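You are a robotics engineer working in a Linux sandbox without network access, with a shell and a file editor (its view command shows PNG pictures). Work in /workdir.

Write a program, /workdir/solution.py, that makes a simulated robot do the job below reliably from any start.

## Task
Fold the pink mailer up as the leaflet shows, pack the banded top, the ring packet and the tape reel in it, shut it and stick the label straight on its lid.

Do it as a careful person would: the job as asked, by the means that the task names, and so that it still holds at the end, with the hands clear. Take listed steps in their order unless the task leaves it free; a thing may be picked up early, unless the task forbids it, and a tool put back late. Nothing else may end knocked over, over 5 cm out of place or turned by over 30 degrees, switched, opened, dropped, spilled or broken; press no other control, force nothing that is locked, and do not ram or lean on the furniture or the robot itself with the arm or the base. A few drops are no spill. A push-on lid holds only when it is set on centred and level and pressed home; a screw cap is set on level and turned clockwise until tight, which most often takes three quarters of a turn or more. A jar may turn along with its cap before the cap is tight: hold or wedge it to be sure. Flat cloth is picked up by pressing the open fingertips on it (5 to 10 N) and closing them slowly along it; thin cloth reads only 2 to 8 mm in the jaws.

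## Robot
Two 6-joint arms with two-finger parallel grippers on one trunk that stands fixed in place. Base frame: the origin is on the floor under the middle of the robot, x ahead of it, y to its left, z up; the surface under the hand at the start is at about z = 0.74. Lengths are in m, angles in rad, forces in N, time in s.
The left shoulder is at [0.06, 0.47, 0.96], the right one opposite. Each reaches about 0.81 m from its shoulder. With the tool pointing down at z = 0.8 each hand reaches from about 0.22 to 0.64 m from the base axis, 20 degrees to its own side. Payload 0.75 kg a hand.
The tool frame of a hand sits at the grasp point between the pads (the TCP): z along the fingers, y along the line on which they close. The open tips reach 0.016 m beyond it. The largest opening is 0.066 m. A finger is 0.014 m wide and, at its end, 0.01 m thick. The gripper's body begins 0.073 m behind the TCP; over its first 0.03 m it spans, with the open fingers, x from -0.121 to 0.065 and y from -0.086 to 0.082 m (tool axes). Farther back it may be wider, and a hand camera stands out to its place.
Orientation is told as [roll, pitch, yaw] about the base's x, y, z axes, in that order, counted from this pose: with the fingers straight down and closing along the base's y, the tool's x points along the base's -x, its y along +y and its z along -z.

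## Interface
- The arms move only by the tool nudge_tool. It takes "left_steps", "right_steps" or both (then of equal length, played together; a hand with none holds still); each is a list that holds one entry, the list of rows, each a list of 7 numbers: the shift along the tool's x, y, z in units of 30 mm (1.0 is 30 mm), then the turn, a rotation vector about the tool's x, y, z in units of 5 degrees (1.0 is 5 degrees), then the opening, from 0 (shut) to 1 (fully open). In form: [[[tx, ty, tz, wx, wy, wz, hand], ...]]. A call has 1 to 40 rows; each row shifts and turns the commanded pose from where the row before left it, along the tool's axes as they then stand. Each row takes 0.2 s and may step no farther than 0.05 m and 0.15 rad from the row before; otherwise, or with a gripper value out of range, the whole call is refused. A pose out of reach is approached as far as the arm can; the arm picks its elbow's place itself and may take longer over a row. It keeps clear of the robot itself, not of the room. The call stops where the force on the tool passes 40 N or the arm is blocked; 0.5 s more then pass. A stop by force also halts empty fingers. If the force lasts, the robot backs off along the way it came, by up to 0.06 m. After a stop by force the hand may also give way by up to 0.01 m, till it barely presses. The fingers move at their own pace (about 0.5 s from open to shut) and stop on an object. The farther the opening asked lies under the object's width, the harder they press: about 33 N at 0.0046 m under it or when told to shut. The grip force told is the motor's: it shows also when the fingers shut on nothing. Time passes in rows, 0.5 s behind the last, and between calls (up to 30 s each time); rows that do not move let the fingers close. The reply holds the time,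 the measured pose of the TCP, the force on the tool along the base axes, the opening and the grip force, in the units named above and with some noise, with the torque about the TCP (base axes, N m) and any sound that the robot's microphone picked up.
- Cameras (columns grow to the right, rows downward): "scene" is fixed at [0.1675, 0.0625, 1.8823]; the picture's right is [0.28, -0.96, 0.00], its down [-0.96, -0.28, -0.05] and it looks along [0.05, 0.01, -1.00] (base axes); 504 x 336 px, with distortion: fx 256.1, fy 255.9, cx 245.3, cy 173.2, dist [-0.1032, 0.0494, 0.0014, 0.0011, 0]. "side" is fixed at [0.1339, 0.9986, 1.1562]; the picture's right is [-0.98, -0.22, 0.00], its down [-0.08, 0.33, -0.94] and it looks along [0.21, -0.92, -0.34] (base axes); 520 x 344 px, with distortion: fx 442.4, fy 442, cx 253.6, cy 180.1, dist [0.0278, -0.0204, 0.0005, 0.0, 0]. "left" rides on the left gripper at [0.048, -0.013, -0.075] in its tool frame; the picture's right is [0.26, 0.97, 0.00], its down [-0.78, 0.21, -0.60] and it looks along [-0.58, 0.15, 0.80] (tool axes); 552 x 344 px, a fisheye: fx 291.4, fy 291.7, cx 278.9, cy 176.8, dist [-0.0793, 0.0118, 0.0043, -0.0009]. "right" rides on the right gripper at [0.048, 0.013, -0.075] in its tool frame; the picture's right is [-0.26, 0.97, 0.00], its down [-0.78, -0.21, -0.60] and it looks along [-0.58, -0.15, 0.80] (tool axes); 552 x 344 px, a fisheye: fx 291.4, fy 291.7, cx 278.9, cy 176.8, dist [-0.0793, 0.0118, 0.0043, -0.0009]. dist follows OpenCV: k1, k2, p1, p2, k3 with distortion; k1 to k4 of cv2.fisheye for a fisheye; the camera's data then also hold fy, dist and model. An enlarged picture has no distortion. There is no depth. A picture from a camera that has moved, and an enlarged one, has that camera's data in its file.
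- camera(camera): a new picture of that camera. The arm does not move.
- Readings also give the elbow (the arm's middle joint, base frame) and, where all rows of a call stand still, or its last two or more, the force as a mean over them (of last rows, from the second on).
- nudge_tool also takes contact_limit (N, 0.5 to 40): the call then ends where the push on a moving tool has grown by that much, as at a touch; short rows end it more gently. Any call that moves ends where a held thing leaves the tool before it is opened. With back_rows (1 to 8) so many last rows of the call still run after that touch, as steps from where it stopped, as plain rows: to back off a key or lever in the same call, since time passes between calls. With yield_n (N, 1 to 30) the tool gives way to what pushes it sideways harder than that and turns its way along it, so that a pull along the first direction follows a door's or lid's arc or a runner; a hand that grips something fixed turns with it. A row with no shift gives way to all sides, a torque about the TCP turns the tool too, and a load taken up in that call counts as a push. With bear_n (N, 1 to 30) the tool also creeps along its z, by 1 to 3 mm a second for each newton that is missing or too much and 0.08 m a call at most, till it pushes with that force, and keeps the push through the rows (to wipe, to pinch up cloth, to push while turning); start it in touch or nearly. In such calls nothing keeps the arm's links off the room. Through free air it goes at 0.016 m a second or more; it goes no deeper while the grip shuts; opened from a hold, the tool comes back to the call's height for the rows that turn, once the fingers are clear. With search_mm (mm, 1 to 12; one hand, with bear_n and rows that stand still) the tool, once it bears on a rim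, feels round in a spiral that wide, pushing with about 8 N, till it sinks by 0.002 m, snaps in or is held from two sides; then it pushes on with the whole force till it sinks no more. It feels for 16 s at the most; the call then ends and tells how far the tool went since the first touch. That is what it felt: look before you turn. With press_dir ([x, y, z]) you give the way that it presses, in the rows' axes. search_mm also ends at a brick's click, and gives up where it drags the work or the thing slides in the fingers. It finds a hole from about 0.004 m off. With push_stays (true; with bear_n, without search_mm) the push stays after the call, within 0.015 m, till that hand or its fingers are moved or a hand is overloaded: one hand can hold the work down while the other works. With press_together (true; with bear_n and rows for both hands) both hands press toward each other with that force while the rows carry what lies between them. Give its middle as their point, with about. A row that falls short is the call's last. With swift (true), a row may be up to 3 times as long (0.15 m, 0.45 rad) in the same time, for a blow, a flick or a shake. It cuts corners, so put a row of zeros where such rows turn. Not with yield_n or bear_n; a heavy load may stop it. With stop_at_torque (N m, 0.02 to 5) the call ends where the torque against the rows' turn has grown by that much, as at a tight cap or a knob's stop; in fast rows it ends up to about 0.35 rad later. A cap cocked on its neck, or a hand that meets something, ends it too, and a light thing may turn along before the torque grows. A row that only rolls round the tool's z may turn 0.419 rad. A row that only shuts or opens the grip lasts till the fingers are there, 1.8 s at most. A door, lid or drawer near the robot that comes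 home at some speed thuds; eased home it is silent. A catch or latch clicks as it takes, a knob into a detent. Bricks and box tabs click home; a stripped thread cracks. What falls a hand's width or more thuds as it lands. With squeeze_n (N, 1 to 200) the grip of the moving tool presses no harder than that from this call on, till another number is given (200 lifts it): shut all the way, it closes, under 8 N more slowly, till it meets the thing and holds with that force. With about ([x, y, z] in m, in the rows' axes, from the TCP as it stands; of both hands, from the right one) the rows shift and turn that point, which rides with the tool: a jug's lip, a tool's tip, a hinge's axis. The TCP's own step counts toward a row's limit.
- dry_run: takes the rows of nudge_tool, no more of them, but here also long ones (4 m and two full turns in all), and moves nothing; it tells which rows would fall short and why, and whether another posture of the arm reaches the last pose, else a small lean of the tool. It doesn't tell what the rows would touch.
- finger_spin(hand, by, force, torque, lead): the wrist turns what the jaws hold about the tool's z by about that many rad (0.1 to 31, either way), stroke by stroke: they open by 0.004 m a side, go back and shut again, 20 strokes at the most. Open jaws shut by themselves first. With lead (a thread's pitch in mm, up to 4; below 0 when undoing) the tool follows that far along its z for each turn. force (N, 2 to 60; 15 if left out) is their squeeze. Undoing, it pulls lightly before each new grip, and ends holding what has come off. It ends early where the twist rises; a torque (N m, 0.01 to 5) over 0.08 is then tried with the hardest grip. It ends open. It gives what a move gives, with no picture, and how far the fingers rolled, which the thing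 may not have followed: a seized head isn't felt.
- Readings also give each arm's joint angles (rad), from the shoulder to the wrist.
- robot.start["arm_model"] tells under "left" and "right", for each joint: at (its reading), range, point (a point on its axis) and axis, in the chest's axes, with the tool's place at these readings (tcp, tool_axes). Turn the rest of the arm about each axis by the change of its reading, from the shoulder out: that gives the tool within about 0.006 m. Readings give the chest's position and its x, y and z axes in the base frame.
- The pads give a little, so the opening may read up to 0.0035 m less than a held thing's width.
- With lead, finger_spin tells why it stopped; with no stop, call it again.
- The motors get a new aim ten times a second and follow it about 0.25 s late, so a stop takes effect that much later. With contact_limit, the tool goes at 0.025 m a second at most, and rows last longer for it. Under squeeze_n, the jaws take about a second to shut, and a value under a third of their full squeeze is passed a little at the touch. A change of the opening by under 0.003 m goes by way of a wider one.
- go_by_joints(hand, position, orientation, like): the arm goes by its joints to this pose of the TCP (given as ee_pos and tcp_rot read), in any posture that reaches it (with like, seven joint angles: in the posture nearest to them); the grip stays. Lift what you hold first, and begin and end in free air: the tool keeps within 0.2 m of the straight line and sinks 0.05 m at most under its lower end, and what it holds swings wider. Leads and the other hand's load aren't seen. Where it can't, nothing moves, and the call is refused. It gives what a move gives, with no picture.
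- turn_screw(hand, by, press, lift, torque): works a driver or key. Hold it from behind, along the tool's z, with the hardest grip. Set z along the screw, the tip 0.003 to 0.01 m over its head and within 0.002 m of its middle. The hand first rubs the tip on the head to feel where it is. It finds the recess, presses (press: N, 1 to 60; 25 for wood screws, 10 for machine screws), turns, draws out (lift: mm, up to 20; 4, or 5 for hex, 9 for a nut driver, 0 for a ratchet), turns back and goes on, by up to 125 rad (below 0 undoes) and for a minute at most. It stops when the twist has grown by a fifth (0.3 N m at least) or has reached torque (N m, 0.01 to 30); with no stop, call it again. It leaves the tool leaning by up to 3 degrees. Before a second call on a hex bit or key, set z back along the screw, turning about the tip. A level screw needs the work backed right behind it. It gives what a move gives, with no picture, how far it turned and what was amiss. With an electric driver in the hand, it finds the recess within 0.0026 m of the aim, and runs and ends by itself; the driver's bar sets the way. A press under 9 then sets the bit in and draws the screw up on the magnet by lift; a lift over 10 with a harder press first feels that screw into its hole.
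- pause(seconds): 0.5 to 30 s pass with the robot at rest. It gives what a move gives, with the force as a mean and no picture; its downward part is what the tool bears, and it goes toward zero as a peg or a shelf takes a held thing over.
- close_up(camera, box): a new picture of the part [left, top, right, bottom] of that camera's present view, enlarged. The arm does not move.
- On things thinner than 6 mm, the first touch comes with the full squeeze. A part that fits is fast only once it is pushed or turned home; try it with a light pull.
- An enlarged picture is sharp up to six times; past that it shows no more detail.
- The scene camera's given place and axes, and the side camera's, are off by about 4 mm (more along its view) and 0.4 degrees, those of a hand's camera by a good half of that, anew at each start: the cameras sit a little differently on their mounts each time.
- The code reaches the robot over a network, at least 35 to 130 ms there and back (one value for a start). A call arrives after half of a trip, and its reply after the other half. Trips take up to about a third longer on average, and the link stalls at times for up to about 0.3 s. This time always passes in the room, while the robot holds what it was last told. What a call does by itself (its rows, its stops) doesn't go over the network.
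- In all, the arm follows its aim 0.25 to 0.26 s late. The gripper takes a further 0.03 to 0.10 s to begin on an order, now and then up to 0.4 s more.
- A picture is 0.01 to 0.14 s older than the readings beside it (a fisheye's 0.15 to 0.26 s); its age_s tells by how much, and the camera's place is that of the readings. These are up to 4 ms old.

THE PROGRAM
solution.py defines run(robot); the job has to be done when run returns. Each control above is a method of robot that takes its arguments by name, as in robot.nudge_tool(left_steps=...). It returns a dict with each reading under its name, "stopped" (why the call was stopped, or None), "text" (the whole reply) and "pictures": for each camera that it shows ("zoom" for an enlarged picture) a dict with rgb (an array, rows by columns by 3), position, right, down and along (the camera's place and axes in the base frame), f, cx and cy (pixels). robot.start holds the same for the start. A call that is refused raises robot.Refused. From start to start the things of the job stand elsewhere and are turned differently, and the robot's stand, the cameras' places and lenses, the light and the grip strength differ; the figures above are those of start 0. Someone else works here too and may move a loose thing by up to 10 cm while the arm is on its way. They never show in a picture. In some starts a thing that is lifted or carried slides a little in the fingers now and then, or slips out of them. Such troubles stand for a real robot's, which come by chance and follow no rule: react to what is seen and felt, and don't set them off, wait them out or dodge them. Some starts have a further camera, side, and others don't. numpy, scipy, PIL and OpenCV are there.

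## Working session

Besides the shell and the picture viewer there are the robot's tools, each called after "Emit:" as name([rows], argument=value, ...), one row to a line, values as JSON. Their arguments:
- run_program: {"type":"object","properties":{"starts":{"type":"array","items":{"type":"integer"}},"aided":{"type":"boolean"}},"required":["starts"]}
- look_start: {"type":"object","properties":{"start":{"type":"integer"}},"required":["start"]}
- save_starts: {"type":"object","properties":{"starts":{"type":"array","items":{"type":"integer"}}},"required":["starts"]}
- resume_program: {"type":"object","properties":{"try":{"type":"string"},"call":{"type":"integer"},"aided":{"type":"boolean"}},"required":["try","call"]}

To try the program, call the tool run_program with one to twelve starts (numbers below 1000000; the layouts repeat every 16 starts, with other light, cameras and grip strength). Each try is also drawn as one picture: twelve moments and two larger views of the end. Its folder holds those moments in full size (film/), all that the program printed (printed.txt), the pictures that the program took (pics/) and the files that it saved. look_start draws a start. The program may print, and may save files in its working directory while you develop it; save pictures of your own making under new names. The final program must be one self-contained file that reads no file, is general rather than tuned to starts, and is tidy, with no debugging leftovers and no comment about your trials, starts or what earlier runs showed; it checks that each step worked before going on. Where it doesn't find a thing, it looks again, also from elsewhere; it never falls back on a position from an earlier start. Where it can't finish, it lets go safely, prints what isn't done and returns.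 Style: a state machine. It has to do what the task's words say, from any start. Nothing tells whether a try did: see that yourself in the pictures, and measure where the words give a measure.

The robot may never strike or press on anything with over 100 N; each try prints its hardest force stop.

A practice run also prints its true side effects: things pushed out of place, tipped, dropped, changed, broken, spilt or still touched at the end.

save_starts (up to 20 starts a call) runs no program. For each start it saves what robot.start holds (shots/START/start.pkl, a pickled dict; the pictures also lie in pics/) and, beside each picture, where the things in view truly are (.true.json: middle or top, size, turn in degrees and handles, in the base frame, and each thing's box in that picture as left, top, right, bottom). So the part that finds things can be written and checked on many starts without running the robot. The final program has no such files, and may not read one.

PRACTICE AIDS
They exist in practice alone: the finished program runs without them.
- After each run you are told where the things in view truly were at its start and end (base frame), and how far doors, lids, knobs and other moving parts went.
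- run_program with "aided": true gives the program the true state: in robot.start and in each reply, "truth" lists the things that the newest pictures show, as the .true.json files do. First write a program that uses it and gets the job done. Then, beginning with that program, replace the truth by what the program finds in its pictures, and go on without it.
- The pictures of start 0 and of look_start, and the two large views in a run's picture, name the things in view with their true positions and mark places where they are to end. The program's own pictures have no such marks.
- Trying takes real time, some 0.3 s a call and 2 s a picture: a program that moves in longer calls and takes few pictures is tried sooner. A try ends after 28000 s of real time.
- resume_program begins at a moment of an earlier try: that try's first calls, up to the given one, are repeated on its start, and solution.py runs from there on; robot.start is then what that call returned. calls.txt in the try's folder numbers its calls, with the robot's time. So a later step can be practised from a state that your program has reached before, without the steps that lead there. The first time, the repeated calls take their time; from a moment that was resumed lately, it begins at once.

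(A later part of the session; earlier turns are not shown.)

```bash
cd /workdir && sed -n 420,760p src/c_work.py
```

```text
    def spread_ears(self, hand):
        """Push in between two folded ears and spread the fingers, so that the ears stay in by themselves."""
        self.go(hand, dict(p=vec(150, -10, 70), R=tool(-12, 52), grip=0.62), dict(p=vec(122, 0, 22)), free=True)
        self.go(hand, dict(p=vec(52, 0, 18), force=-4 * EX, speed=0.05))
        entered = np.linalg.norm(self.miss(hand)) < 15
        if entered:
            self.go(hand, dict(grip=0.84, rows=4))
            self.body.call("pause", seconds=12)
            self.folds.update({hand + " front ear": 88, hand + " back ear": 88})
        self.go(hand, dict(grip=0.55, force=0 * EZ), dict(p=vec(115, 0, 24), speed=0.05), dict(p=vec(170, -20, 100)), free=True)
        require(entered, "the %s ears are not folded in" % hand)

    def stand_flap(self, hand):
        """Stand the pinched side flap upright, which leaves it standing half way."""
        def held(outer, top):
            folds = {"right outer": outer, "right top": top / 2, "right inner": top / 2}
            return dict(p=self.point("right inner", FLAP_GRIP, folds), R=pad_tool(0, 90 - outer - top), speed=0.06)

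        self.go(hand, *[held(*x) for x in np.linspace((10, 52), (88, 4), 8)[1:]], dict(rows=5))
        self.go(hand, *[held(*x) for x in np.linspace((88, 4), (48, 22), 4)[1:]], dict(grip=0.5))
        self.go(hand, dict(p=self.tip(hand) + [25, 0, 45]), free=True)
        self.folds.update({hand + " outer": 45, hand + " top": 8, hand + " inner": 8})

    def die(self, u, w, lean, grip, spin=0, **rest):
        """The hand over a side wall, with the end of its outer pad at u and w; `spin` turns it about the inner pad."""
        R = pad_tool(0, lean, -4, 90)
        inner = vec(u, -16, w) - 66 * grip * R[:, 1] * np.sign(R[0, 1])
        R = R @ rot_z(np.radians(spin))
        return dict(p=inner + 33 * grip * R[:, 1] * np.sign(R[0, 1]), R=R, grip=grip, **{"speed": 0.05, **rest})

    def fly_die(self, hand, *pose):
        way = self.die(*pose)
        self.fly(hand, way["p"], way["R"], CAMERA_AHEAD)

    def roll_flap(self, hand):
        """Push a side flap up and roll its inner wall over with one finger, while the other backs its outer wall,
        then press the two together and slide the tab into its slot."""
        die, clicks = self.die, self.body.clicks
        if self.folds[hand + " top"] < 30:
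            self.fly_die(hand, 280, 190, 33, 1, 55)
            self.go(hand, die(265, 120, 33, 1, 55, speed=0.1), die(255, 56, 33, 1, 55, speed=0.1), free=True)
            sweep = die(135, 54, 33, 1, 28), die(92, 42, 25, 0.9, 10)
        else:
            # A flap that was rolled before hangs over the ears, so its outer wall has to come up first.
            self.fly_die(hand, 170, 150, 42, 1)
            self.go(hand, die(162, 50, 42, 1), free=True)
            sweep = die(87, 50, 42, 1), die(86, 42, 25, 0.9)
        self.folds.update({hand + " top": 42, hand + " inner": 64})
        self.go(hand, *sweep, die(85, 36, 0, 0.7), die(85, 20, 0, 0.58), free=True)
        self.go(hand, die(85, 22, 0, 0.35, rows=3), die(84.5, 25, 0, 0.14, rows=3), dict(grip=0), dict(rows=2), squeeze_n=200)
        self.go(hand, dict(rows=3), die(82, 20, 0, 0, force=-15 * EZ, rows=6), dict(rows=3), squeeze_n=6)
        self.go(hand, dict(force=0 * EZ), die(85, 22, 0, 0.35), squeeze_n=200)
        self.go(hand, dict(grip=0.5), die(96, 100, 0, 0.5, speed=0.08), free=True)
        if self.body.clicks == clicks:
            self.go(hand, die(75, 92, 0, 0), die(75, 77, 0, 0, speed=0.03), dict(force=-21 * EZ), dict(rows=10))
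            self.go(hand, dict(force=0 * EZ), die(75, 100, 0, 0), die(96, 130, 0, 0.5), free=True)

    def carry(self, hand, goal):
        """Take the mailer by a rolled side wall and slide it to a place."""
        self.fly_die(hand, 96, 170, 0, 0.5)
        self.go(hand, self.die(96, 100, 0, 0.5, speed=0.1), self.die(96, 45, 0, 0.5), free=True)
        self.go(hand, dict(grip=0), dict(rows=2))
        path = [Place(*x) for x in np.linspace(self.place.x, goal.x, 5)[1:]]
        self.place = goal
        self.go(hand, *[self.die(80, 46, 0, 0, place=place) for place in path], dict(grip=0.5), dict(rows=2),
                self.die(96, 100, 0, 0.5), free=True)

    # -- the goods

    def table_views(self):
        """Pictures of the table, first its left side, with the left arm out of the way; each with its corners."""
        self.body.jump("left", vec(0.16, 0.62, 1.05), rot_z(0.9) @ DOWN)
        for low, high in (((0.19, 0.14), (0.62, 0.72)), ((0.19, -0.35), (0.62, 0.3))):
            yield self.body.from_above(corners(low, high, TABLE), 0), low, high
        for y in (0.55, 0.35, 0.15, -0.05):
            yield self.overlook("left", 0.38, y), (0.19, y - 0.16), (0.62, y + 0.16)

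    def search_good(self, name):
        for view, low, high in self.table_views():
            spot = find_good(view, name, low, high, TABLE + 0.014)
            if spot is not None:
                return spot
        raise Trouble("the %s was not found" % name)

    def grasp_turns(self, name, spot, posture):
        """The turns and postures of the left hand over a thing: first those clear of the room and near to a posture."""
        arm, p = self.arms["left"], vec(*spot[:2], TABLE + 0.004)
        room = np.r_[BASE_EDGE, rim_points(self.place, self.folds, self.body.scene.t)]
        options = []
        for yaw in spot[2] + np.radians(np.arange(0, 360, 15 if name == "tape reel" else 180)):
            R = rot_z(yaw) @ DOWN
            q = arm.solve(p, R, posture)
            if q is not None and abs(q[5]) < 2.85:
                options.append((abs(q[5] - posture[5]) + max(0, 45 - body_clearance(p, R, room)) / 6, yaw, q))
        return [option[1:] for option in sorted(options, key=lambda option: option[0])]

    def hover(self, name, spot, posture):
        """Bring the left hand's camera straight over a thing, and give the hand's turn."""
        for yaw, q in self.grasp_turns(name, spot, posture):
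            R = rot_z(yaw) @ DOWN @ rot_y(np.radians(20))
            with suppress(Refusal):
                self.body.jump("left", vec(*spot[:2], TABLE + 0.2) - R @ vec(0.048, 0, -0.091), R, q)
                return yaw
        raise Trouble("the %s is out of reach" % name)

    def pick(self, name, spot, posture):
        """Look at a thing from above with the hand's camera, and again just before gripping it, and lift it."""
        def sighting(view):
            return find_good(view, name, spot[:2] - 0.09, spot[:2] + 0.09, TABLE + 0.02, MM)

        body, grip = self.body, min(1, (GOODS[name][1] + 13) / 66)
        yaw = self.hover(name, spot, posture)
        view = body.picture("left")
        seen = sighting(view)
        require(seen is not None and np.linalg.norm(seen[:2] - spot[:2]) < 0.02, "the %s is not where it was" % name)
        R = rot_z(yaw if name == "tape reel" else yaw + wrap(seen[2] - yaw, np.pi)) @ DOWN
        fingers = [seen[:2] + side * (33 * grip + 4) * MM * R[:2, 1] for side in (1, -1)]
        p = vec(*seen[:2], TABLE + 0.003 + BOARD * any(on_board(view, finger) for finger in fingers))
        body.move({"left": [Way(p + 0.07 * EZ, R, grip), Way(p + 0.028 * EZ, speed=0.05)]}, free=True)
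        body.settle("left")
        body.move({"left": [Way(rows=2)]})
        again = sighting(body.picture("left"))
        require(again is None or np.linalg.norm(again[:2] - seen[:2]) < 0.015, "the %s has been moved" % name)
        body.move({"left": [Way(p, speed=0.04)]})
        require(body.error("left")[2] < 0.008, "the fingers did not get round the %s" % name)
        body.move({"left": [Way(grip=0, rows=4), Way(rows=2)]}, squeeze_n=200)
        self.check_held(name)
        self.carried["left"] = p, R, 0.005
        body.move({"left": [Way(vec(*p[:2], CARRY_HEIGHT))]}, holding=True)
        self.check_held(name)

    def check_held(self, name):
        require(abs(self.arms["left"].width / MM - GOODS[name][1]) < 8, "the %s is not in the hand" % name)

    def move_aside(self, name, spots, plan, least_y):
        spot = spots.pop(name)
        goal = free_spot(plan, name, spot, spots, least_y)
        self.pick(name, spot, PLAIN)
        self.body.move({"left": [Way(goal + 0.1 * EZ), Way(goal + 0.02 * EZ), Way(goal + 0.002 * EZ, speed=0.03)]}, holding=True)
        del self.carried["left"]
        self.body.move({"left": [Way(grip=1, rows=3), Way(rows=2), Way(goal + 0.12 * EZ)]}, free=True)

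    def lay_in(self, name, spot):
        """Pick one of the goods up and lay it in the mailer, on top of those before it."""
        p, R, near = {"banded top": (vec(0, 9, 42), pad_tool(-90, 20, 0, 90), PLAIN),
                      "ring packet": (vec(0, 6, 25), pad_tool(0, 0, -12, 90), CAMERA_AHEAD),
                      "tape reel": (vec(0, 6, 41), pad_tool(0, 0, -12, 90), CAMERA_AHEAD)}[name]
        arm, over = self.arms["left"], p - (125 - p[2]) * R[:, 2]
        beside = self.way("left", vec(200, -40, 145), R, speed=0.1)
        posture = arm.reach(beside.p, beside.R, near)
        self.pick(name, spot, posture)
        half_way = Way((arm.pose(arm.aim)[0] + beside.p) / 2, arm.pose((arm.aim + posture) / 2)[1], speed=0.1)
        self.body.move({"left": [half_way, beside, self.way("left", over)]}, holding=True)
        self.body.settle("left")
        self.go("left", dict(p=p, speed=0.05), holding=True)
        self.check_held(name)
        short = self.miss("left")[2]
        require(short < 20, "the %s did not go into the mailer" % name)
        del self.carried["left"]
        self.go("left", dict(p=p - max(0, 1.3 * short - 4) * R[:, 2]), dict(grip=(arm.width + 0.009) / 0.066, rows=3), dict(rows=2),
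                dict(p=over, speed=0.06), free=True)
        middle, top = self.place.origin[:2], TABLE + 0.02 + 0.016 * list(GOODS).index(name)
        inside = find_good(self.body.picture("left"), name, middle - (0.06, 0.1), middle + (0.06, 0.1), top, MM)
        self.body.move({"left": [beside]}, free=True)
        require(inside is not None, "the %s does not show in the mailer" % name)

    # -- shutting the lid

    def beside(self, panel, u, v, d, rise, folds, **rest):
        """The hand coming from the side, `rise` degrees off level, closing across a panel, `d` mm before its point (u, v)."""
        R, t = panel_frames({**self.folds, **folds})[panel]
        return dict(p=R @ vec(u, v, CARD / 2 + d) + t, R=R @ turn(-np.pi / 2 * EX) @ tool(0, 90 - rise), **rest)

    def roll_tuck(self, hand):
        """Take the tuck flap from the side and roll it over."""
        def at(lid, tuck, u=55, **rest):
            return self.beside("tuck", u, 255, 0, 4, {"lid": lid, "tuck": tuck}, speed=0.06, **rest)

        lid, tuck = self.folds.get("lid", 0), self.folds.get("tuck", 0)
        self.fly(hand, at(lid, tuck, 170)["p"] + 20 * EZ, at(lid, tuck)["R"], SIDE_ON)
        self.go(hand, at(lid, tuck, 150, grip=0.6), at(lid, tuck, 90), free=True)
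        self.body.settle(hand)
        self.go(hand, at(lid, tuck), dict(grip=0.12, rows=3), dict(grip=0), dict(rows=2), squeeze_n=12)
        self.check_pinch(hand)
        self.go(hand, *[at(lid + (24 - lid) * t ** 0.7, tuck + (102 - tuck) * t) for t in np.linspace(0, 1, 9)[1:]])
        self.go(hand, at(16, 78), at(8, 54), dict(grip=0.5, rows=3), at(8, 54, 175), free=True, squeeze_n=200)
        self.folds.update(lid=8, tuck=54)

    def pinch_wing(self, hand):
        """Sweep a wing in with the front finger till the rear one is behind the lid, and pinch it flat."""
        def at(u, s, d, grip=0.55, speed=0.05, **rest):
            return self.beside("lid", u, 122.2 + s, d, 30, {}, grip=grip, speed=speed, **rest)

        self.fly(hand, at(190, 90, -38)["p"], at(190, 90, -38)["R"], SIDE_ON)
        self.go(hand, at(190, 90, -38), at(116, 52, -38), free=True)
        self.body.settle(hand)
        self.go(hand, at(116, 52, -28), at(110, 53, -7), at(97, 55, 7), at(79, 57, 12), at(60, 56, 10), at(54, 56, 8, 0.35),
                at(54, 56, 3, 0.13, rows=4), dict(rows=18), squeeze_n=200)
        self.go(hand, at(56, 56, 10), at(115, 62, 10), at(190, 100, 10, speed=0.1), free=True)
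        self.folds[hand + " wing"] = 88

    def astride(self, lid, tuck=None, lean=30, wedge=False):
        """The hand over the ridge between lid and tuck flap, with its front fingertip on the flap. As a wedge it has its
        rear one on the lid too; with no angle for the flap, only that."""
        R = pad_tool(-90, lean, 25, 90)
        frames = panel_frames({"back": 90, "lid": lid, "tuck": tuck or 0})
        front = -R[:, 1] * np.sign(R[1, 1])

        # Each condition is a linear equation in the hand's place and its opening.
        def touch(panel, finger):
            axes, shift = frames[panel]
            ends = [finger * y * front + x * R[:, 0] for x in (-7, 7) for y in (0, 10)]
            return [*axes[:, 2], finger * 33 * front @ axes[:, 2]], axes[:, 2] @ shift - max(ends @ axes[:, 2])

        def along(panel, finger, v):
            axes, shift = frames[panel]
            return [*axes[:, 1], finger * 33 * front @ axes[:, 1]], v + axes[:, 1] @ shift

        wide = (0, 0, 0, 1), 1
        if tuck is None:
            conditions, force = [touch("lid", -1), along("lid", -1, 178), wide], -8 * EZ
        else:
            conditions = [touch("tuck", 1), along("tuck", 1, 263), touch("lid", -1) if wedge else wide]
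            force = frames["tuck"][0] @ vec(0, lid / 40, np.interp(tuck, [60, 115], [0, 5]))
        *p, grip = np.linalg.solve(*zip(((1, 0, 0, 0), -45), *conditions))
        return dict(p=vec(*p), R=R, grip=grip, force=force, speed=0.04)

    def tuck_in(self, hand):
        """Steer the tuck flap in behind the front wall with one fingertip, which draws the lid along, while the other hand
        backs the box. Then press the lid down with the other fingertip."""
        stop, R = other(hand), tool(25, 60)
        behind = against(R, {"back": 88}, ["back"], (55, 79))
        self.fly(stop, behind + [100, 10, 70], R)
        self.go(stop, dict(p=behind + [50, 12, 15], R=R, grip=0), dict(p=behind + [0, 8, 0]), free=True)
        self.body.settle(stop)
        self.go(stop, dict(p=behind, speed=0.02))
        lid, tuck = self.folds["lid"] + self.folds["back"] - 90, self.folds["tuck"]
        first = dict(self.astride(lid, tuck), force=0 * EZ)
        first["p"][1] += 73 * cosd(self.folds["back"])
        self.fly(hand, first["p"] + [30, 0, 45], first["R"])
        self.go(hand, dict(first, p=first["p"] + 12 * EZ), free=True)
        self.body.settle(hand)
        rolled = vec(np.clip(lid + 16, 16, 36), 106)
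        self.go(hand, first, *[self.astride(*angles) for angles in np.linspace((lid, tuck), rolled, 5)[1:]])
        self.go(hand, *[self.astride(*angles) for angles in ((rolled[0] + 8, 115), (42, 118))])
        self.go(hand, *[self.astride(*angles) for angles in ((49, 118), (56, 116))])
        self.go(hand, self.astride(57, 115, wedge=True), dict(rows=2))
        self.go(hand, *[self.astride(a, lean=lean) for a, lean in ((63, 12), (72, -5), (82, -20), (94, -20))], dict(rows=10))
        self.go(hand, dict(force=0 * EZ), dict(p=self.tip(hand) + [20, 0, 60]), dict(p=vec(120, -36, 170), speed=0.12), free=True)
        self.go(stop, dict(p=behind + [10, 7, 0]), dict(p=behind + [100, 10, 70]), free=True)
        self.folds.update(lid=95, tuck=82)

    def press_lid(self, hand):
        """Press the lid home near its front edge."""
        def at(lid):
            return dict(p=against(R, {"back": 83, "lid": lid}, ["lid"], (0, 198)), R=R, grip=0, speed=0.04)

        R, lid = tool(-30, 15), min(self.folds["lid"], 90)
        self.fly(hand, at(lid)["p"] + [20, 0, 70], R)
        self.go(hand, dict(at(lid), p=at(lid)["p"] + 12 * EZ), free=True)
        self.body.settle(hand)
        self.go(hand, *[at(a) for a in np.linspace(lid, 97, 5)], dict(force=-6 * EZ), dict(rows=15))
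        self.go(hand, dict(force=0 * EZ), dict(p=at(97)["p"] + [20, 0, 70], speed=0.06), free=True)
        self.folds.update(lid=97, tuck=82)

    # -- the label

    def search_label(self):
        """Look for the label on its feeder, first with the right arm out of the way, then with that hand's camera."""
        self.body.jump("right", vec(0.16, -0.62, 1.05), rot_z(-0.9) @ DOWN)
        for low, high in (((0.19, -0.62), (0.52, -0.15)), ((0.17, -0.8), (0.66, 0.1))):
            label = find_label(self.body.from_above(corners(low, high, FEEDER_TOP), 0), low, high)
            if label:
                return label
        for y in (-0.5, -0.3):
            label = find_label(self.overlook("right", 0.35, y), (0.19, y - 0.16), (0.55, y + 0.16))
            if label:
                return label
        raise Trouble("the label was not found")

    def peel(self, label):
        """Look at the label with the hand's camera, pinch the corner that overhangs the feeder, and lift it off."""
        over = self.way("right", vec(20, -45, 160), tool(0, 20, 90), place=label)
        self.body.jump("right", over.p, over.R)
        self.go("right", dict(grip=1, rows=3))
        seen = find_label(self.body.picture("right"), label.x[:2] - 0.09, label.x[:2] + 0.09, MM,
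                          np.degrees(label.x[2]) + vec(-6, 0, 6))
        require(seen, "the label is not where it was")
        R, p = tool(0, 60, 90), vec(*LABEL_PINCH, 75)
        entry = self.way("right", p - 60 * R[:, 2] + [0, -15, 15], R, place=seen)
        self.body.jump("right", entry.p, entry.R, SIDE_ON)
        self.go("right", dict(p=p + [35, -8, 4], R=R, grip=0.3, place=seen), free=True)
        self.body.settle("right")
        self.go("right", dict(p=p, speed=0.03, place=seen), dict(grip=0, rows=3), dict(rows=3),
                dict(p=p + [0, -2, 45], speed=0.03, place=seen), dict(p=p + [0, 0, 85], place=seen), squeeze_n=200)
        self.carried["right"] = seen.at(p + 20 * EZ), seen.R @ R, -1

    def label_goal(self):
        return self.point("lid", (20, 169.7), self.folds) + CARD / 2 * EZ

    def see_label(self, centre, slope):
        """How far a label over the lid is from a point, and its turn."""
        view = self.body.from_above(self.place.at(centre + corners((-60, -60), (60, 60), 0)))
        found = fit_label(view, self.place, centre, slope)
        require(found is not None, "the label does not show over the lid")
        return found

    def lay_label(self):
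        """Line the held label up over the lid by eye, tack it with the other hand, and let go."""
        goal = vec(*self.label_goal()[:2], 76)
        R, p = tool(0, 75, 90), goal + [LABEL_PINCH[0] - 4, LABEL_PINCH[1], 14]
        self.go("right", dict(p=p + [120, 0, 65], R=R, speed=0.1), dict(p=p + 16 * EZ), free=True)
        for _ in range(4):
            self.body.settle("right", within=MM)
            miss = self.see_label(goal + [1, 0, self.tip("right")[2] - 84], vec(0.38, -0.06)) + [0, 0, LABEL_DROOP]
            back = rot_z(-miss[2])
            p, R = goal + back @ (vec(*self.tip("right")[:2], p[2]) - goal - [miss[0], miss[1], 0]), back @ R
            if np.abs(miss / [3, 1.2, 0.015]).max() < 1:
                break
            self.go("right", dict(p=p + 16 * EZ, R=R, speed=0.03), free=True)
        self.go("right", dict(p=p, R=R, speed=0.02))
        del self.carried["right"]
        tack = goal * [-1, 1, 1] + [19, 0, 4]
        self.fly("left", tack + [60, 0, 80], tool(0, 30))
        self.go("left", dict(p=tack + 12 * EZ, R=tool(0, 30), grip=0.7), free=True)
        self.body.settle("left")
        self.go("left", dict(p=tack, speed=0.02), dict(force=-6 * EZ), dict(rows=3))
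        self.go("right", dict(p=p + 4 * EZ, grip=0.15, rows=3), dict(rows=2), dict(p=p + [30, 0, 4], speed=0.02),
                dict(p=p + [90, 0, 40]), free=True)
        self.go("left", dict(force=0 * EZ), dict(p=tack + [10, 0, 50]), free=True)

    def dab(self, middle):
        """Press the label down all over with the shut fingertips."""
        R, ways = tool(0, 5), []
        for k, u in enumerate((22, 7, -7, -22)):
            for v in vec(-32, -11, 11, 32) * (-1) ** k:
                p = middle * [-1, 1, 1] + [u, v, 0]
                ways += [dict(p=p + 9 * EZ, R=R, grip=0), dict(p=p, speed=0.04), dict(force=-6 * EZ), dict(rows=2),
                         dict(p=p + 9 * EZ, force=0 * EZ)]
        self.fly("left", ways[0]["p"] + 60 * EZ, R)
        self.go("left", *ways, dict(p=ways[-1]["p"] + 60 * EZ), free=True)
```

```bash
cd /workdir && cat src/d_job.py; cat dev.py
```

```text
# ---------------------------------------------------------------- the state machine

TRIES = 4
FOLDING_X, ERECTING_X, STATION_X, STATION_Y = 0.415, 0.385, 0.355, 0.03
# While one hand works on a side wall, the other holds the flat flap or the finished wall opposite.
OPPOSITE = {"left": "flap", "right": "side"}
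# After trouble a state is entered again, except for these, which start over from an earlier one.
START_OVER = {("lift_walls",): ("square_up",), ("press_home",): ("shut",), ("smooth_label",): ("stick_label",),
              **{("roll_side", h): ("erect_walls", h, OPPOSITE[h], 84, ("roll_side", h)) for h in HANDS}}
WALLS = {"back": (55, 100), "front": (55, 100)}
OPEN_LID = {"lid": (-6, 75), "tuck": (0, 115)}
ANY_LID = {**OPEN_LID, "lid": (-6, 102)}


class Job(Work):
    """Each state does one step, checks it, and gives the state that follows, with that state's arguments."""

    def __init__(self, robot):
        super().__init__(robot)
        self.undone = ["fold the mailer up", *("pack the " + name for name in GOODS), "shut the lid", "stick the label on"]
        self.least_x = self.feeder = self.line = None

    def run(self):
        state, troubles = ("survey",), Counter()
        while state:
            try:
                state = self.enter(*state)
            except (Trouble, ValueError) as trouble:
                self.let_go()
                troubles[state] += 1
                if troubles[state] == TRIES:
                    print("Stopped: %s. Not done: %s." % (trouble, "; ".join(self.undone)))
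                    return
                state = START_OVER.get(state, state)

    def enter(self, name, *arguments):
        return getattr(self, name)(*arguments)

    def done(self, goal):
        with suppress(ValueError):
            self.undone.remove(goal)

    # -- getting ready

    def survey(self):
        """Find the blank, and use it as the target by which arms and cameras are calibrated."""
        self.hands_off()
        self.limber()
        self.place, above = self.search_blank()
        views = [found for hand in HANDS for found in self.blank_views(hand)]
        again = self.search_blank()[0]
        require(np.abs((again.x - self.place.x) / [0.003, 0.003, 0.02]).max() < 1, "the blank has moved")
        self.place = calibrate_arms(self.body, self.place, views)
        calibrate_scene(self.body, self.place, above)
        return ("make_room",)

    def make_room(self):
        """Choose the line on which the blank fits between the feeder and the board, and clear goods off it."""
        label = self.search_label()
        self.feeder = label.at(corners((-60, -20), (60, 100), 0))[:, 1].max()
        self.least_x = max(0.30, label.x[0] - 0.01)
        self.park("right")
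        for _ in range(len(GOODS) + 1):
            view, low, high = next(self.table_views())
            plan = Plan(view, low, high, TABLE + BOARD, 0.003)
            self.line = np.clip(board_edge(plan) - 0.275, self.feeder + 0.25, max(0, self.feeder + 0.28))
            spots = {name: find_good(view, name, low, high, TABLE + 0.014) for name in GOODS}
            spots = {name: spot for name, spot in spots.items() if spot is not None}
            near = [name for name, spot in spots.items() if footprint(name, spot)[:, 1].min() < self.line + 0.268]
            if not near:
                return ("square_up",)
            self.move_aside(near[0], spots, plan, self.line + 0.29)
        raise Trouble("the goods could not be moved out of the mailer's way")

    def square_up(self):
        """Lay the blank square to the robot, with its lid beyond the feeder."""
        self.hands_off()
        goal = Place(self.least_x, self.line, 0)
        for _ in range(6):
            self.look()
            if self.folds.get("back", 0) > 15:
                return ("fold_back",)
            if np.abs((goal.x - self.place.x) / [0.008, 0.012, 0.05]).max() < 1:
                return ("lift_walls",)
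            self.shove(goal)
        raise Trouble("the mailer could not be squared up")

    # -- folding

    def lift_walls(self):
        """Get both long walls off the table."""
        self.hold("right", "floor")
        if self.folds.get("back", 0) <= 15:
            self.pinch_flap("left")
            self.unpin()
            self.loose = {"back": (0, 100)}
            self.tip_blank()
            self.break_creases()
            self.park("right")
            self.unpin()
            self.pin("left", "flap")
            self.look()
        require(self.folds["back"] > 15, "the back wall did not rise")
        return ("fold_back",)

    def fold_back(self):
        """Fold the back wall far over, so that it springs back no farther than upright."""
        self.hold("left", "flap")
        for least in (81, 78, 70):
            self.drag(Place(max(0.37, self.least_x), self.line, 0))
            self.overfold_back(150)
            self.hold("left", "flap")
            if self.folds["back"] > least:
                return ("fold_front",)
        raise Trouble("the back wall does not stand")

    def fold_front(self):
        self.hold("left", "flap")
        self.drag(Place(FOLDING_X, self.line, 0))
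        self.overfold_front(150)
        self.loose["front"] = (0, 100)
        self.hold("left", "flap")
        require(self.folds["front"] > 60, "the front wall does not stand")
        self.loose = dict(WALLS)
        return "fold_ears", "right"

    def fold_ears(self, hand):
        self.hold(other(hand), "flap")
        self.drag(Place(FOLDING_X, self.line, 0))
        for wall in WALLS:
            self.push_ear(hand, wall)
        self.spread_ears(hand)
        return ("fold_ears", "left") if hand == "right" else ("erect_walls", "left", "flap", 84, ("raise_side", "left"))

    def erect_walls(self, hand, spot, upright, then):
        """Bring both long walls to an angle, or as near to it as they will stay."""
        self.hold(other(hand), spot)
        if spot == "flap":
            self.drag(Place(ERECTING_X, self.line, 0))
        self.loose.pop("front", None)
        for slack in (0, 2, 10):
            self.look_aside(hand, WALLS)
            leaning = [wall for wall in WALLS if self.folds[wall] < upright - slack]
            if not leaning:
                return then
            for wall in leaning:
                self.erect(hand, wall)
        raise Trouble("the long walls do not stay upright")

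    def raise_side(self, hand):
        outer = hand + " outer"
        self.hold(other(hand), OPPOSITE[hand])
        self.loose[outer] = (0, 70)
        if self.folds.get(outer, 0) < 30:
            self.pinch_flap(hand)
            self.stand_flap(hand)
            self.hold(other(hand), OPPOSITE[hand])
        require(self.folds[outer] > 30, "the %s side wall did not rise" % hand)
        return "erect_walls", hand, OPPOSITE[hand], 83, ("roll_side", hand)

    def roll_side(self, hand):
        """Roll a side wall over the ears till its tab clicks."""
        clicks, outer = self.body.clicks, hand + " outer"
        self.loose[outer] = (15, 92)
        self.roll_flap(hand)
        require(self.body.clicks > clicks, "the tab of the %s side wall did not click" % hand)
        del self.loose[outer]
        self.folds.update({outer: 90, hand + " top": 82, hand + " inner": 98})
        if hand == "left":
            return "shift", max(STATION_Y, self.feeder + 0.315), ("raise_side", "right")
        return "shift", STATION_Y, ("erect_walls", "right", "side", 79, ("shift", STATION_Y, ("pack", 0)))

    def shift(self, y, then):
        """Bring the mailer to where the hands have room beside it."""
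        goal = Place(STATION_X, y, 0)
        for _ in range(3):
            self.hands_off()
            self.look()
            if np.abs((goal.x - self.place.x) / [0.015, 0.018, 0.1]).max() < 1:
                return then
            self.carry("left", goal)
        raise Trouble("the mailer did not slide along")

    # -- packing

    def pack(self, index):
        self.done("fold the mailer up")
        name = list(GOODS)[index]
        self.hands_off()
        self.look()
        spot = self.search_good(name)
        if (np.abs(self.place.local(vec(*spot[:2], TABLE))[:2]) > (70, 45)).any():
            self.lay_in(name, spot)
        self.done("pack the " + name)
        return ("pack", index + 1) if index + 1 < len(GOODS) else ("fold_tuck",)

    # -- shutting

    def fold_tuck(self):
        self.hold("left", "side")
        self.look_aside("right", {**WALLS, **OPEN_LID})
        self.roll_tuck("right")
        self.look_aside("right", {**WALLS, **OPEN_LID})
        require(self.folds["tuck"] > 35, "the tuck flap is not folded")
        return self.next_wing()

    def next_wing(self):
        for hand in ("right", "left"):
            if self.folds.get(hand + " wing", 0) < 70:
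                return "fold_wing", hand
        return ("shut",)

    def fold_wing(self, hand):
        """Fold a wing of the lid in, and check it from the other side, where it shows against the table."""
        wing = hand + " wing"
        self.hold(other(hand), "side")
        self.look_aside(hand, {**WALLS, **OPEN_LID})
        self.pinch_wing(hand)
        self.hands_off()
        self.look()
        self.folds[wing] = 0
        self.look_aside(other(hand), {wing: (0, 100), **WALLS, **OPEN_LID})
        require(self.folds[wing] >= 70, "the %s wing of the lid is not folded" % hand)
        return self.next_wing()

    def shut(self, upright=76):
        self.hands_off()
        self.look()
        self.look_aside("left", {**WALLS, **ANY_LID})
        if self.lid_gap() < 20:
            return ("press_home",)
        if self.folds["front"] < upright:
            return "erect_walls", "left", "side", 79, ("shut", 0)
        self.park("left")
        self.tuck_in("left")
        return ("press_home",)

    def lid_gap(self):
        return 180 - self.folds["back"] - self.folds["lid"]

    def press_home(self):
        self.hands_off()
        self.look(ANY_LID, 0.4)
        self.look_aside("left", {**WALLS, **ANY_LID})
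        require(self.lid_gap() < 20, "the lid has sprung open")
        self.press_lid("left")
        self.look_aside("left", {**WALLS, **ANY_LID})
        require(self.lid_gap() < 8, "the lid does not stay shut")
        self.done("shut the lid")
        return ("stick_label",)

    # -- the label

    def stick_label(self):
        self.hands_off()
        self.look()
        self.peel(self.search_label())
        self.lay_label()
        return ("smooth_label",)

    def smooth_label(self):
        self.hands_off()
        self.look(least=0.3)
        goal = self.label_goal()
        self.dab(goal + [*self.see_label(goal, vec(0, 0))[:2], 0])
        self.hands_off()
        self.look(least=0.3)
        self.done("stick the label on")
        if abs(self.see_label(self.label_goal(), vec(0, 0))[2]) > np.radians(6):
            print("Not done: the label is on the lid, but not straight.")
        return None


def run(robot):
    Job(robot).run()
# development harness: loads src/*.py into one module and hooks notes, traces, checkpoints and snapshots in from outside
import sys,types,glob,pickle,os,json,traceback,time
def load():
    m=types.ModuleType('job'); sys.modules['job']=m
    for f in sorted(glob.glob('/workdir/src/*.py')): exec(compile(open(f).read(),f,'exec'),m.__dict__)
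    return m
J=load(); globals().update({k:v for k,v in J.__dict__.items() if not k.startswith('__') and k!='run'})
np.set_printoptions(precision=3,suppress=True,linewidth=200)
G=types.SimpleNamespace(job=None,sn=0,snaps=(),stop=None,has_side=True,notes=None,side=None)
def note(*a): print(*a,file=G.notes or sys.stdout)
def short(n): return n.replace('pink mailer ','').replace(' wall top',' top').replace(' wall','').replace('tuck flap','tuck').replace('lid wing','wing')
def abbr(n): return {'lid':'Lid','tuck':'Tk'}.get(n) or ''.join(w[0] for w in n.split()).upper()
def true_folds(T): return {short(n):t['now'] for n,t in T.items() if 'now' in t}
def ints(x): return '('+','.join(str(int(round(v))) for v in x)+')'
def truth_text(job,since=1):
    r=job.body.robot; T=r.truth
    s=' '.join('%s%d'%(abbr(short(n)),round(t['now'])) for n,t in sorted(T.items()) if t['n']>r.n-since and 'now' in t and abs(t['now'])>2.5)
    m=T.get('pink mailer')
    if m and m['n']>r.n-since and job.place is not None: s+=' | box%s y%.1f t%s'%(ints(job.place.local(m['centre'])),m['yaw']+90-np.degrees(job.place.x[2]),m['tilt'])
    return s
def hands_text(job):
    if job.place is None: return ''
    return ' '.join('%s%s e%s F%s w%.0f'%(h[0].upper(),ints(job.place.local(a.pose()[0])),ints(job.body.error(h)@job.place.R/MM),ints(a.load@job.place.R),a.width/MM) for h,a in job.arms.items() if a.pose()[0][2]<1.0)
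def caller():
    return '<'.join([f.name for f in traceback.extract_stack() if f.filename.endswith(('c_work.py','d_job.py')) and f.name not in('go','go2','fly','run','enter','<genexpr>','<listcomp>')][::-1][:2])
class Counted:
    def __init__(s,robot,n=0): s._r=robot; s.n=n; s.start=robot.start; s.Refused=robot.Refused; s.truth={}; s.last=robot.start
    def __getattr__(s,k):
        f=getattr(s._r,k)
        def g(**a):
            s.n+=1
            try: r=f(**a)
            except s.Refused as e: note('  [%d] REFUSED'%s.n,k,str(e)[:150]); raise
            for t in r.get('truth',[]):
                o=s.truth.get(t['name']); s.truth[t['name']]=dict(t,n=s.n)
                if o and 'mailer' not in t['name'] and np.linalg.norm(np.subtract(o['centre'],t['centre']))>0.012 and not G.job.carried and not any(w in caller() for w in('pick','peel','lay_')): note('  [%d] MOVED'%s.n,t['name'],o['centre'],o['n'],t['centre'],t['yaw'],t['tilt'])
            for l in r['text'].split('\n'):
                if 'heard' in l or 'fell short' in l or 'falls short' in l: note('  [%d] %s %s'%(s.n,caller(),l[:160]))
            rows=max([len(a[k][0]) for k in('left_steps','right_steps') if k in a] or [0])
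            if k=='nudge_tool' and not r['stopped'] and r['time_s']-s.last['time_s']<0.2*rows+0.3: note('  [%d] SHORT'%s.n,rows,r['text'][:700])
            if r['stopped']: note('  [%d] STOP'%s.n,caller(),r['stopped'][:160])
            if 'left_joint angles' in r: s.last=r
            return r
        return g
def after(cls,name,fn):
    old=getattr(cls,name)
    def new(*a,**k):
        r=old(*a,**k); fn(r,*a,**k); return r
    setattr(cls,name,new)
def trace(r,body,name,**a):
    job=G.job; n=body.robot.n
    if name in('nudge_tool','go_by_joints','pause'):
        other_things=' '.join('%s%s y%d t%d'%(k.split()[-1],ints(job.place.local(t['centre'])),round(t['yaw']),round(t['tilt'])) for k,t in body.robot.truth.items() if t['n']==n and k in(*GOODS,'label') and job.place is not None and any(w in caller() for w in('pick','lay_','peel','dab','aside')))
        with open('trace.txt','a') as o: o.write('%d t%.0f %s%s: %s | %s %s\n'%(n,r['time_s'],'>'*(name=='go_by_joints'),caller(),hands_text(job),truth_text(job),other_things))
        if name=='nudge_tool' and any(w==caller().split('<')[0] for w in G.snaps): snap(job,caller().split('<')[0])
def snap(job,tag,cams=('side',),centre=(0,20,70),half=150):
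    b=job.body; G.sn+=1
    if job.place is None: return
    for c in [c for c in cams if c!='side' or G.has_side] or ['scene']:
        if c=='side':
            if G.side is None: G.side=b.picture('side')
            v=G.side; P=job.place.at(centre); q=v.project(P); h=half*MM*v.data['f']/np.linalg.norm(P-v.t)
            v=b.picture('side',[max(0,q[0]-1.5*h),max(0,q[1]-h),min(519,q[0]+1.5*h),min(343,q[1]+h)])
        elif c=='scene': v=b.from_above(job.place.at(np.array(centre)+np.array([[1,1,0],[-1,1,0],[1,-1,0],[-1,-1,0]])*half*0.8))
        else: v=b.picture(c)
        cv2.imwrite(f's{b.robot.n:03d}_{tag}_{c}.png',v.rgb[:,:,::-1])
def dump(tag,view,*rest):
    job=G.job; r=job.body.robot
    pickle.dump((dict(view.data,rgb=view.rgb),view.R,view.t,view.camera,[h for hand,a in job.arms.items() if hand!=view.camera for h in a.hulls()],{k:t for k,t in r.truth.items()},r.n,*rest),open(f'v{r.n:03d}_{tag}.pkl','wb'))
def undump(f):
    d,R,t,cam,hulls,T,n,*rest=pickle.load(open(f,'rb')); v=View(d); v.R,v.t,v.camera=R,t,cam; v.hide(hulls); return (v,T,n,*rest)
def measured(r,view,place,folds,spans):
    job=G.job; tf=true_folds(job.body.robot.truth); dump('look' if view.camera=='scene' else 'aside',view,place.x,folds,spans)
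    note('  [%d] %s'%(job.body.robot.n,'look' if view.camera=='scene' else 'ASIDE'),ints((r[0].x-place.x)*[1000,1000,57.3]),'%.2f'%r[2],' '.join('%s%d'%(abbr(k),round(r[1].get(k,-99))) for k in spans),'||',truth_text(types.SimpleNamespace(body=job.body,place=r[0])))
def hook():
    after(Body,'call',trace); after(J,'measure_mailer',measured)
    after(J,'fit_label',lambda r,view,place,centre,slope:(dump('label',view,place.x,centre,slope),note('  label fit',None if r is None else r*[1,1,57.3])))
    after(J,'find_good',lambda r,view,name,*a,**k:note('  find',name,view.camera,r,G.job.body.robot.truth.get(name,{}).get('centre')) if r is None or view.camera!='scene' else None)
    after(J,'calibrate_arms',lambda r,body,place,views:note('  calibrated',len(views),r.x))
    after(Work,'lift_edge',lambda r,s,hand,low:note('  edge',hand,low,r) if not r else None)
    after(Job,'make_room',lambda r,s:note('  least_x %.3f feeder %.3f line %.3f'%(s.least_x,s.feeder,s.line)))
    after(Body,'picture',lambda r,b,cam,box=None:dump('in',r,G.job.place.x,G.job.folds) if caller().startswith('lay_in') else dump('pick',r,G.job.place.x,G.job.folds) if caller().startswith('pick') else None)
    enter=Job.enter
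    def entered(job,*state):
        r=job.body.robot; job.body.robot=None
        pickle.dump((r.n,r.last['time_s'],r.last['left_joint angles']+r.last['right_joint angles'],state,job),open('ck%03d_%s.pkl'%(r.n,state[0]),'wb')); job.body.robot=r
        note('== [%d] t%.0f'%(r.n,r.last['time_s']),*[s for s in state if not isinstance(s,tuple)])
        if G.stop and G.stop(state): return None
        try: return enter(job,*state)
        except Exception as e:
            note('  [%d] TROUBLE'%r.n,repr(e)[:200],caller_of(e)); note('     ',hands_text(job),'|',truth_text(job,3)); snap(job,'trouble',('scene','side'),half=230)
            if not isinstance(e,Trouble): note(traceback.format_exc()[-600:])
            raise
    Job.enter=entered
def caller_of(e): return '<'.join(['%s:%d'%(f.name,f.lineno) for f in traceback.extract_tb(e.__traceback__) if f.filename.endswith(('c_work.py','d_job.py')) and f.name not in('go','fly','enter')][::-1][:3])
def restore(robot):
    best=[]
    for f in sorted(glob.glob('/workdir/runs/*/ck[0-9]*.pkl'),key=os.path.getmtime,reverse=True)[:3000]:
        if os.path.dirname(f)==os.getcwd() or os.path.basename(os.path.dirname(f)).split('_')[1]!=os.getcwd().split('_')[-1] and 'start' in os.getcwd(): continue
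        try: n,t,q,state,job=pickle.load(open(f,'rb'))
        except Exception: continue
        d=np.abs(np.array(q)-(robot.start['left_joint angles']+robot.start['right_joint angles'])).max()
        if abs(t-robot.start['time_s'])<5 and d<0.03 and (G.match is None or G.match in f): best.append((round(abs(t-robot.start['time_s'])+100*d,2),f,n,state,job))
    if not best: raise Exception('no checkpoint at %s'%robot.start['time_s'])
    _,f,n,state,job=min(best,key=lambda b:b[:2]); job.body.robot=Counted(robot,n); note('restored',f,os.getcwd()); return job,state
def begin(robot,snaps=(),stop=None,match=None):
    G.notes=open('notes.txt','w',buffering=1); G.snaps,G.stop,G.match=snaps,stop,match; hook()
    if robot.start['time_s']>1:
        job,state=restore(robot); G.has_side=getattr(job,'has_side',True)
    else:
        job,state=Job(Counted(robot)),None; job.has_side=G.has_side='side' in robot.start['pictures']
    G.job=job; return job,state
def whole(robot,first=None,**k):
    job,state=begin(robot,**k)
    if first or state: Job.survey=lambda self:first or state
    job.run(); snap(job,'end',('scene','side'),centre=(0,0,70),half=110); note('END undone:',job.undone,'t%.0f'%job.body.robot.last['time_s'],truth_text(job,2))
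    T=job.body.robot.truth
    if 'label' in T and 'pink mailer lid' in T:
        a=np.radians(T['pink mailer']['yaw']); note('    label-lid',ints(rot_z(a).T@(np.array(T['label']['centre'])-T['pink mailer lid']['centre'])*1000),'yaw %.1f'%(T['label']['yaw']-np.degrees(a)),'tilt',T['label']['tilt'],T['label'].get('foot_top_z'))
def overlay(v,place,folds,scale=1):
    im=cv2.resize(v.rgb[:,:,::-1].copy(),None,fx=scale,fy=scale,interpolation=cv2.INTER_CUBIC)
    for q in v.project(rim_points(place,folds,v.t)):
        if abs(q).max()<3000: cv2.circle(im,tuple(np.round((q+0.5)*scale-0.5).astype(int).tolist()),1 if scale>1 else 0,(0,255,0),-1)
    return im
```

Emit:
resume_program(try="102_start72", call=403, aided=true)

```text
start 72: the program crashed; ended at 877 s after 0 calls; force stops 1, the hardest at 44 N; side effects: none; picture: runs/106_start72/film.png
truly, at the start (base frame, m): pink mailer middle [0.299, 0.013, 0.741], turned -63.0 degrees; banded top middle [0.469, 0.357, 0.757], turned -84.0 degrees; pink mailer inside top [0.302, 0.015, 0.743], turned -63.0 degrees; ring packet middle [0.395, 0.529, 0.748], turned 124.0 degrees; tape reel middle [0.325, 0.326, 0.757], turned -88.0 degrees; label middle [0.326, -0.347, 0.815], turned -88.0 degrees; small green board middle [0.399, 0.354, 0.744], turned -88.0 degrees; pink mailer front wall middle [0.223, -0.026, 0.741], turned to -0.0 degrees (shut 90.0, open 0.0); pink mailer back wall middle [0.375, 0.052, 0.741], turned to -0.0 degrees (shut 90.0, open 0.0); pink mailer left outer wall middle [0.244, 0.12, 0.741], turned to -0.0 degrees (shut 90.0, open 0.0); pink mailer left front ear middle [0.178, 0.065, 0.741], turned to -0.0 degrees (shut 90.0, open 0.0); pink mailer right outer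 wall middle [0.354, -0.094, 0.741], turned to -0.0 degrees (shut 90.0, open 0.0); pink mailer right front ear middle [0.27, -0.116, 0.741], turned to -0.0 degrees (shut 90.0, open 0.0); pink mailer left back ear middle [0.327, 0.142, 0.741], turned to 0.0 degrees (shut 90.0, open 0.0); pink mailer right back ear middle [0.42, -0.039, 0.741], turned to 0.0 degrees (shut 90.0, open 0.0); pink mailer left wall top middle [0.226, 0.155, 0.741], turned to 0.0 degrees (shut 90.0, open 0.0)
truly, at the end (base frame, m): pink mailer middle [0.347, -0.023, 0.741], turned -79.0 degrees; banded top middle [0.352, -0.015, 0.751], turned -87.0 degrees; pink mailer inside top [0.351, -0.022, 0.743], turned -79.0 degrees; ring packet middle [0.345, -0.018, 0.768], turned 2.0 degrees; tape reel middle [0.343, -0.017, 0.784], turned -130.0 degrees; label middle [0.326, -0.347, 0.815], turned -88.0 degrees; pink mailer right lid wing middle [0.426, -0.108, 0.86], turned to -6.9 degrees (shut 90.0, open 0.0); pink mailer tuck flap middle [0.407, -0.011, 0.942], turned to 0.0 degrees (shut 90.0, open 0.0); pink mailer lid middle [0.403, -0.012, 0.862], turned to 1.1 degrees (shut 90.0, open 0.0); pink mailer right back ear middle [0.397, -0.105, 0.778], turned to 61.8 degrees (shut 90.0, open 0.0); pink mailer right front ear middle [0.287, -0.139, 0.753], turned to 1.2 degrees (shut 90.0, open 0.0); pink mailer right wall top middle [0.379, -0.18, 0.742], turned to -0.0 degrees (shut 90.0, open 0.0); pink mailer right outer wall middle [0.371, -0.141, 0.742], turned to 0.0 degrees (shut 90.0, open 0.0); pink mailer right inner wall middle [0.386, -0.218, 0.742], turned to 0.0 degrees (shut 90.0, open 0.0); pink mailer back wall middle [0.398, -0.013, 0.778], turned to 85.8 degrees (shut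 90.0, open 0.0); label feeder middle [0.367, -0.345, 0.777], turned -88.0 degrees
truly, parts that move: pink mailer front wall turns from 90 (shut) to 0 (open) degrees: -0 at the start, -0 to 52.4 on the way, 17.7 at the end; pink mailer back wall turns from 90 (shut) to 0 (open) degrees: -0 at the start, -0.7 to 89.4 on the way, 85.8 at the end; pink mailer left outer wall turns from 90 (shut) to 0 (open) degrees: -0 at the start, -0.9 to 12.3 on the way, 0.1 at the end; pink mailer left front ear turns from 90 (shut) to 0 (open) degrees: -0 at the start, -0.6 to 1.8 on the way, -0.6 at the end; pink mailer right outer wall turns from 90 (shut) to 0 (open) degrees: -0 at the start, -0.6 to 5.7 on the way, 0 at the end; pink mailer right front ear turns from 90 (shut) to 0 (open) degrees: -0 at the start, -0.4 to 3.8 on the way, 1.2 at the end; pink mailer left back ear turns from 90 (shut) to 0 (open) degrees: 0 at the start, -19.1 to 86.5 on the way, 38.4 at the end; pink mailer right back ear turns from 90 (shut) to 0 (open) degrees: 0 at the start, -19.1 to 106.2 on the way, 61.8 at the end
Traceback (most recent call last):
  File "solution.py", line 3, in run
    def run(robot): whole(robot, snaps=('tuck_in',), stop=lambda s: s[0]=='stick_label')
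                    ~~~~~^^^^^^^^^^^^^^^^^^^^^^^^^^^^^^^^^^^^^^^^^^^^^^^^^^^^^^^^^^^^^^^
  File "/workdir/dev.py", line 114, in whole
    job,state=begin(robot,**k)
              ~~~~~^^^^^^^^^^^
  File "/workdir/dev.py", line 109, in begin
    job,state=restore(robot); G.has_side=getattr(job,'has_side',True)
              ~~~~~~~^^^^^^^
  File "/workdir/dev.py", line 104, in restore
    if not best: raise Exception('no checkpoint at %s'%robot.start['time_s'])
                 ^^^^^^^^^^^^^^^^^^^^^^^^^^^^^^^^^^^^^^^^^^^^^^^^^^^^^^^^^^^^
Exception: no checkpoint at 877.4
```

```bash
cd /workdir && ls runs/106_start72 | head -20; sed -n '400,406p' runs/102_start72/calls.txt | cut -c1-200; grep -n "^==" runs/102_start72/notes.txt | head -60; grep -c . runs/106_start72/calls.txt
```

```text
calls.txt
film
film.png
notes.txt
pics
printed.txt
solution.py
400 884.1 s close_up
401 886.7 s go_by_joints
402 887.8 s nudge_tool
403 887.9 s camera
404 891.4 s go_by_joints
405 891.4 s close_up
406 894.0 s go_by_joints
1:== [0] t0 survey
3:== [44] t66 make_room
5:== [49] t78 square_up
9:== [61] t99 lift_walls
13:== [108] t194 fold_back
20:== [130] t293 fold_front
24:== [142] t335 fold_ears right
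26:== [155] t378 fold_ears left
29:== [178] t437 erect_walls left flap 84
34:== [197] t471 raise_side left
38:== [215] t513 erect_walls left flap 83
42:== [226] t529 roll_side left
44:== [233] t549 shift 0.03
47:== [244] t571 raise_side right
51:== [263] t609 erect_walls right side 83
54:== [267] t614 roll_side right
56:== [274] t633 shift 0.03
58:== [279] t641 erect_walls right side 79
62:== [287] t652 shift 0.03
64:== [292] t661 pack 0
69:== [311] t694 pack 1
74:== [328] t729 pack 2
79:== [346] t761 fold_tuck
84:== [365] t804 fold_wing right
89:== [382] t843 fold_wing left
95:== [403] t888 shut
104:== [422] t928 press_home
112:== [430] t932 shut
117:== [435] t932 shut
122:== [440] t932 shut
127:== [445] t932 shut
403
```

```bash
cd /workdir && for s in 76 77 83 81; do echo == $s; grep -n "^==.*shut\|STOP\|TROUBLE" runs/102_start$s/notes.txt | cut -c1-170 | head -12; done
```

```text
== 76
21:  [135] TROUBLE Trouble('the mailer did not slide along') drag:227<fold_back:112
26:  [155] STOP swing_fork<overfold_back stopped in row 4 (right hand): the held thing left the tool; the commanded pose is now the measured one
65:  [314] STOP roll_flap<roll_side stopped in row 25 (right hand): the held thing left the tool; the commanded pose is now the measured one
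107:== [459] t958 shut
110:  [477] TROUBLE Trouble('the tuck flap does not pass the front wall') tuck_in:658<shut:237
122:== [487] t1008 shut
125:  [490] TROUBLE Trouble('the mailer does not look as it should') look:156<shut:230
127:== [492] t1008 shut
130:  [495] TROUBLE Trouble('the mailer does not look as it should') look:156<shut:230
132:== [497] t1008 shut
135:  [500] TROUBLE Trouble('the mailer does not look as it should') look:156<shut:230
== 77
16:  [115] STOP swing_fork<overfold_back stopped in row 4 (right hand): the held thing left the tool; the commanded pose is now the measured one
93:== [387] t837 shut
96:  [403] STOP tuck_in<shut stopped in row 4 (left hand): the held thing left the tool; the commanded pose is now the measured one
109:  [412] TROUBLE Trouble('the mailer does not look as it should') look:156<press_home:245
111:== [415] t885 shut
114:  [418] TROUBLE Trouble('the mailer does not look as it should') look:156<shut:230
116:== [420] t885 shut
119:  [423] TROUBLE Trouble('the mailer does not look as it should') look:156<shut:230
121:== [425] t885 shut
124:  [428] TROUBLE Trouble('the mailer does not look as it should') look:156<shut:230
126:== [430] t885 shut
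129:  [433] TROUBLE Trouble('the mailer does not look as it should') look:156<shut:230
== 83
16:  [114] STOP swing_fork<overfold_back stopped in row 4 (right hand): the held thing left the tool; the commanded pose is now the measured one
53:  [257] STOP roll_flap<roll_side stopped in row 25 (right hand): the held thing left the tool; the commanded pose is now the measured one
95:== [402] t858 shut
98:  [416] STOP tuck_in<shut stopped in row 5 (left hand): the held thing left the tool; the commanded pose is now the measured one
99:  [417] TROUBLE Trouble('the tuck flap does not pass the front wall') tuck_in:658<shut:237
103:== [428] t903 shut
106:  [443] TROUBLE Trouble('the tuck flap does not pass the front wall') tuck_in:658<shut:237
108:== [453] t945 shut
114:  [475] TROUBLE Trouble('the lid has sprung open') press_home:247
116:== [481] t998 shut
122:  [502] TROUBLE Trouble('the lid has sprung open') press_home:247
124:== [508] t1049 shut
== 81
17:  [126] STOP swing_fork<overfold_back stopped in row 4 (right hand): the held thing left the tool; the commanded pose is now the measured one
20:  [143] STOP swing_fork<overfold_back stopped in row 4 (right hand): the held thing left the tool; the commanded pose is now the measured one
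98:== [431] t954 shut
101:  [450] STOP tuck_in<shut stopped in row 4 (left hand): the held thing left the tool; the commanded pose is now the measured one
108:  [460] TROUBLE Trouble('the lid has sprung open') press_home:247
110:== [467] t1018 shut
```

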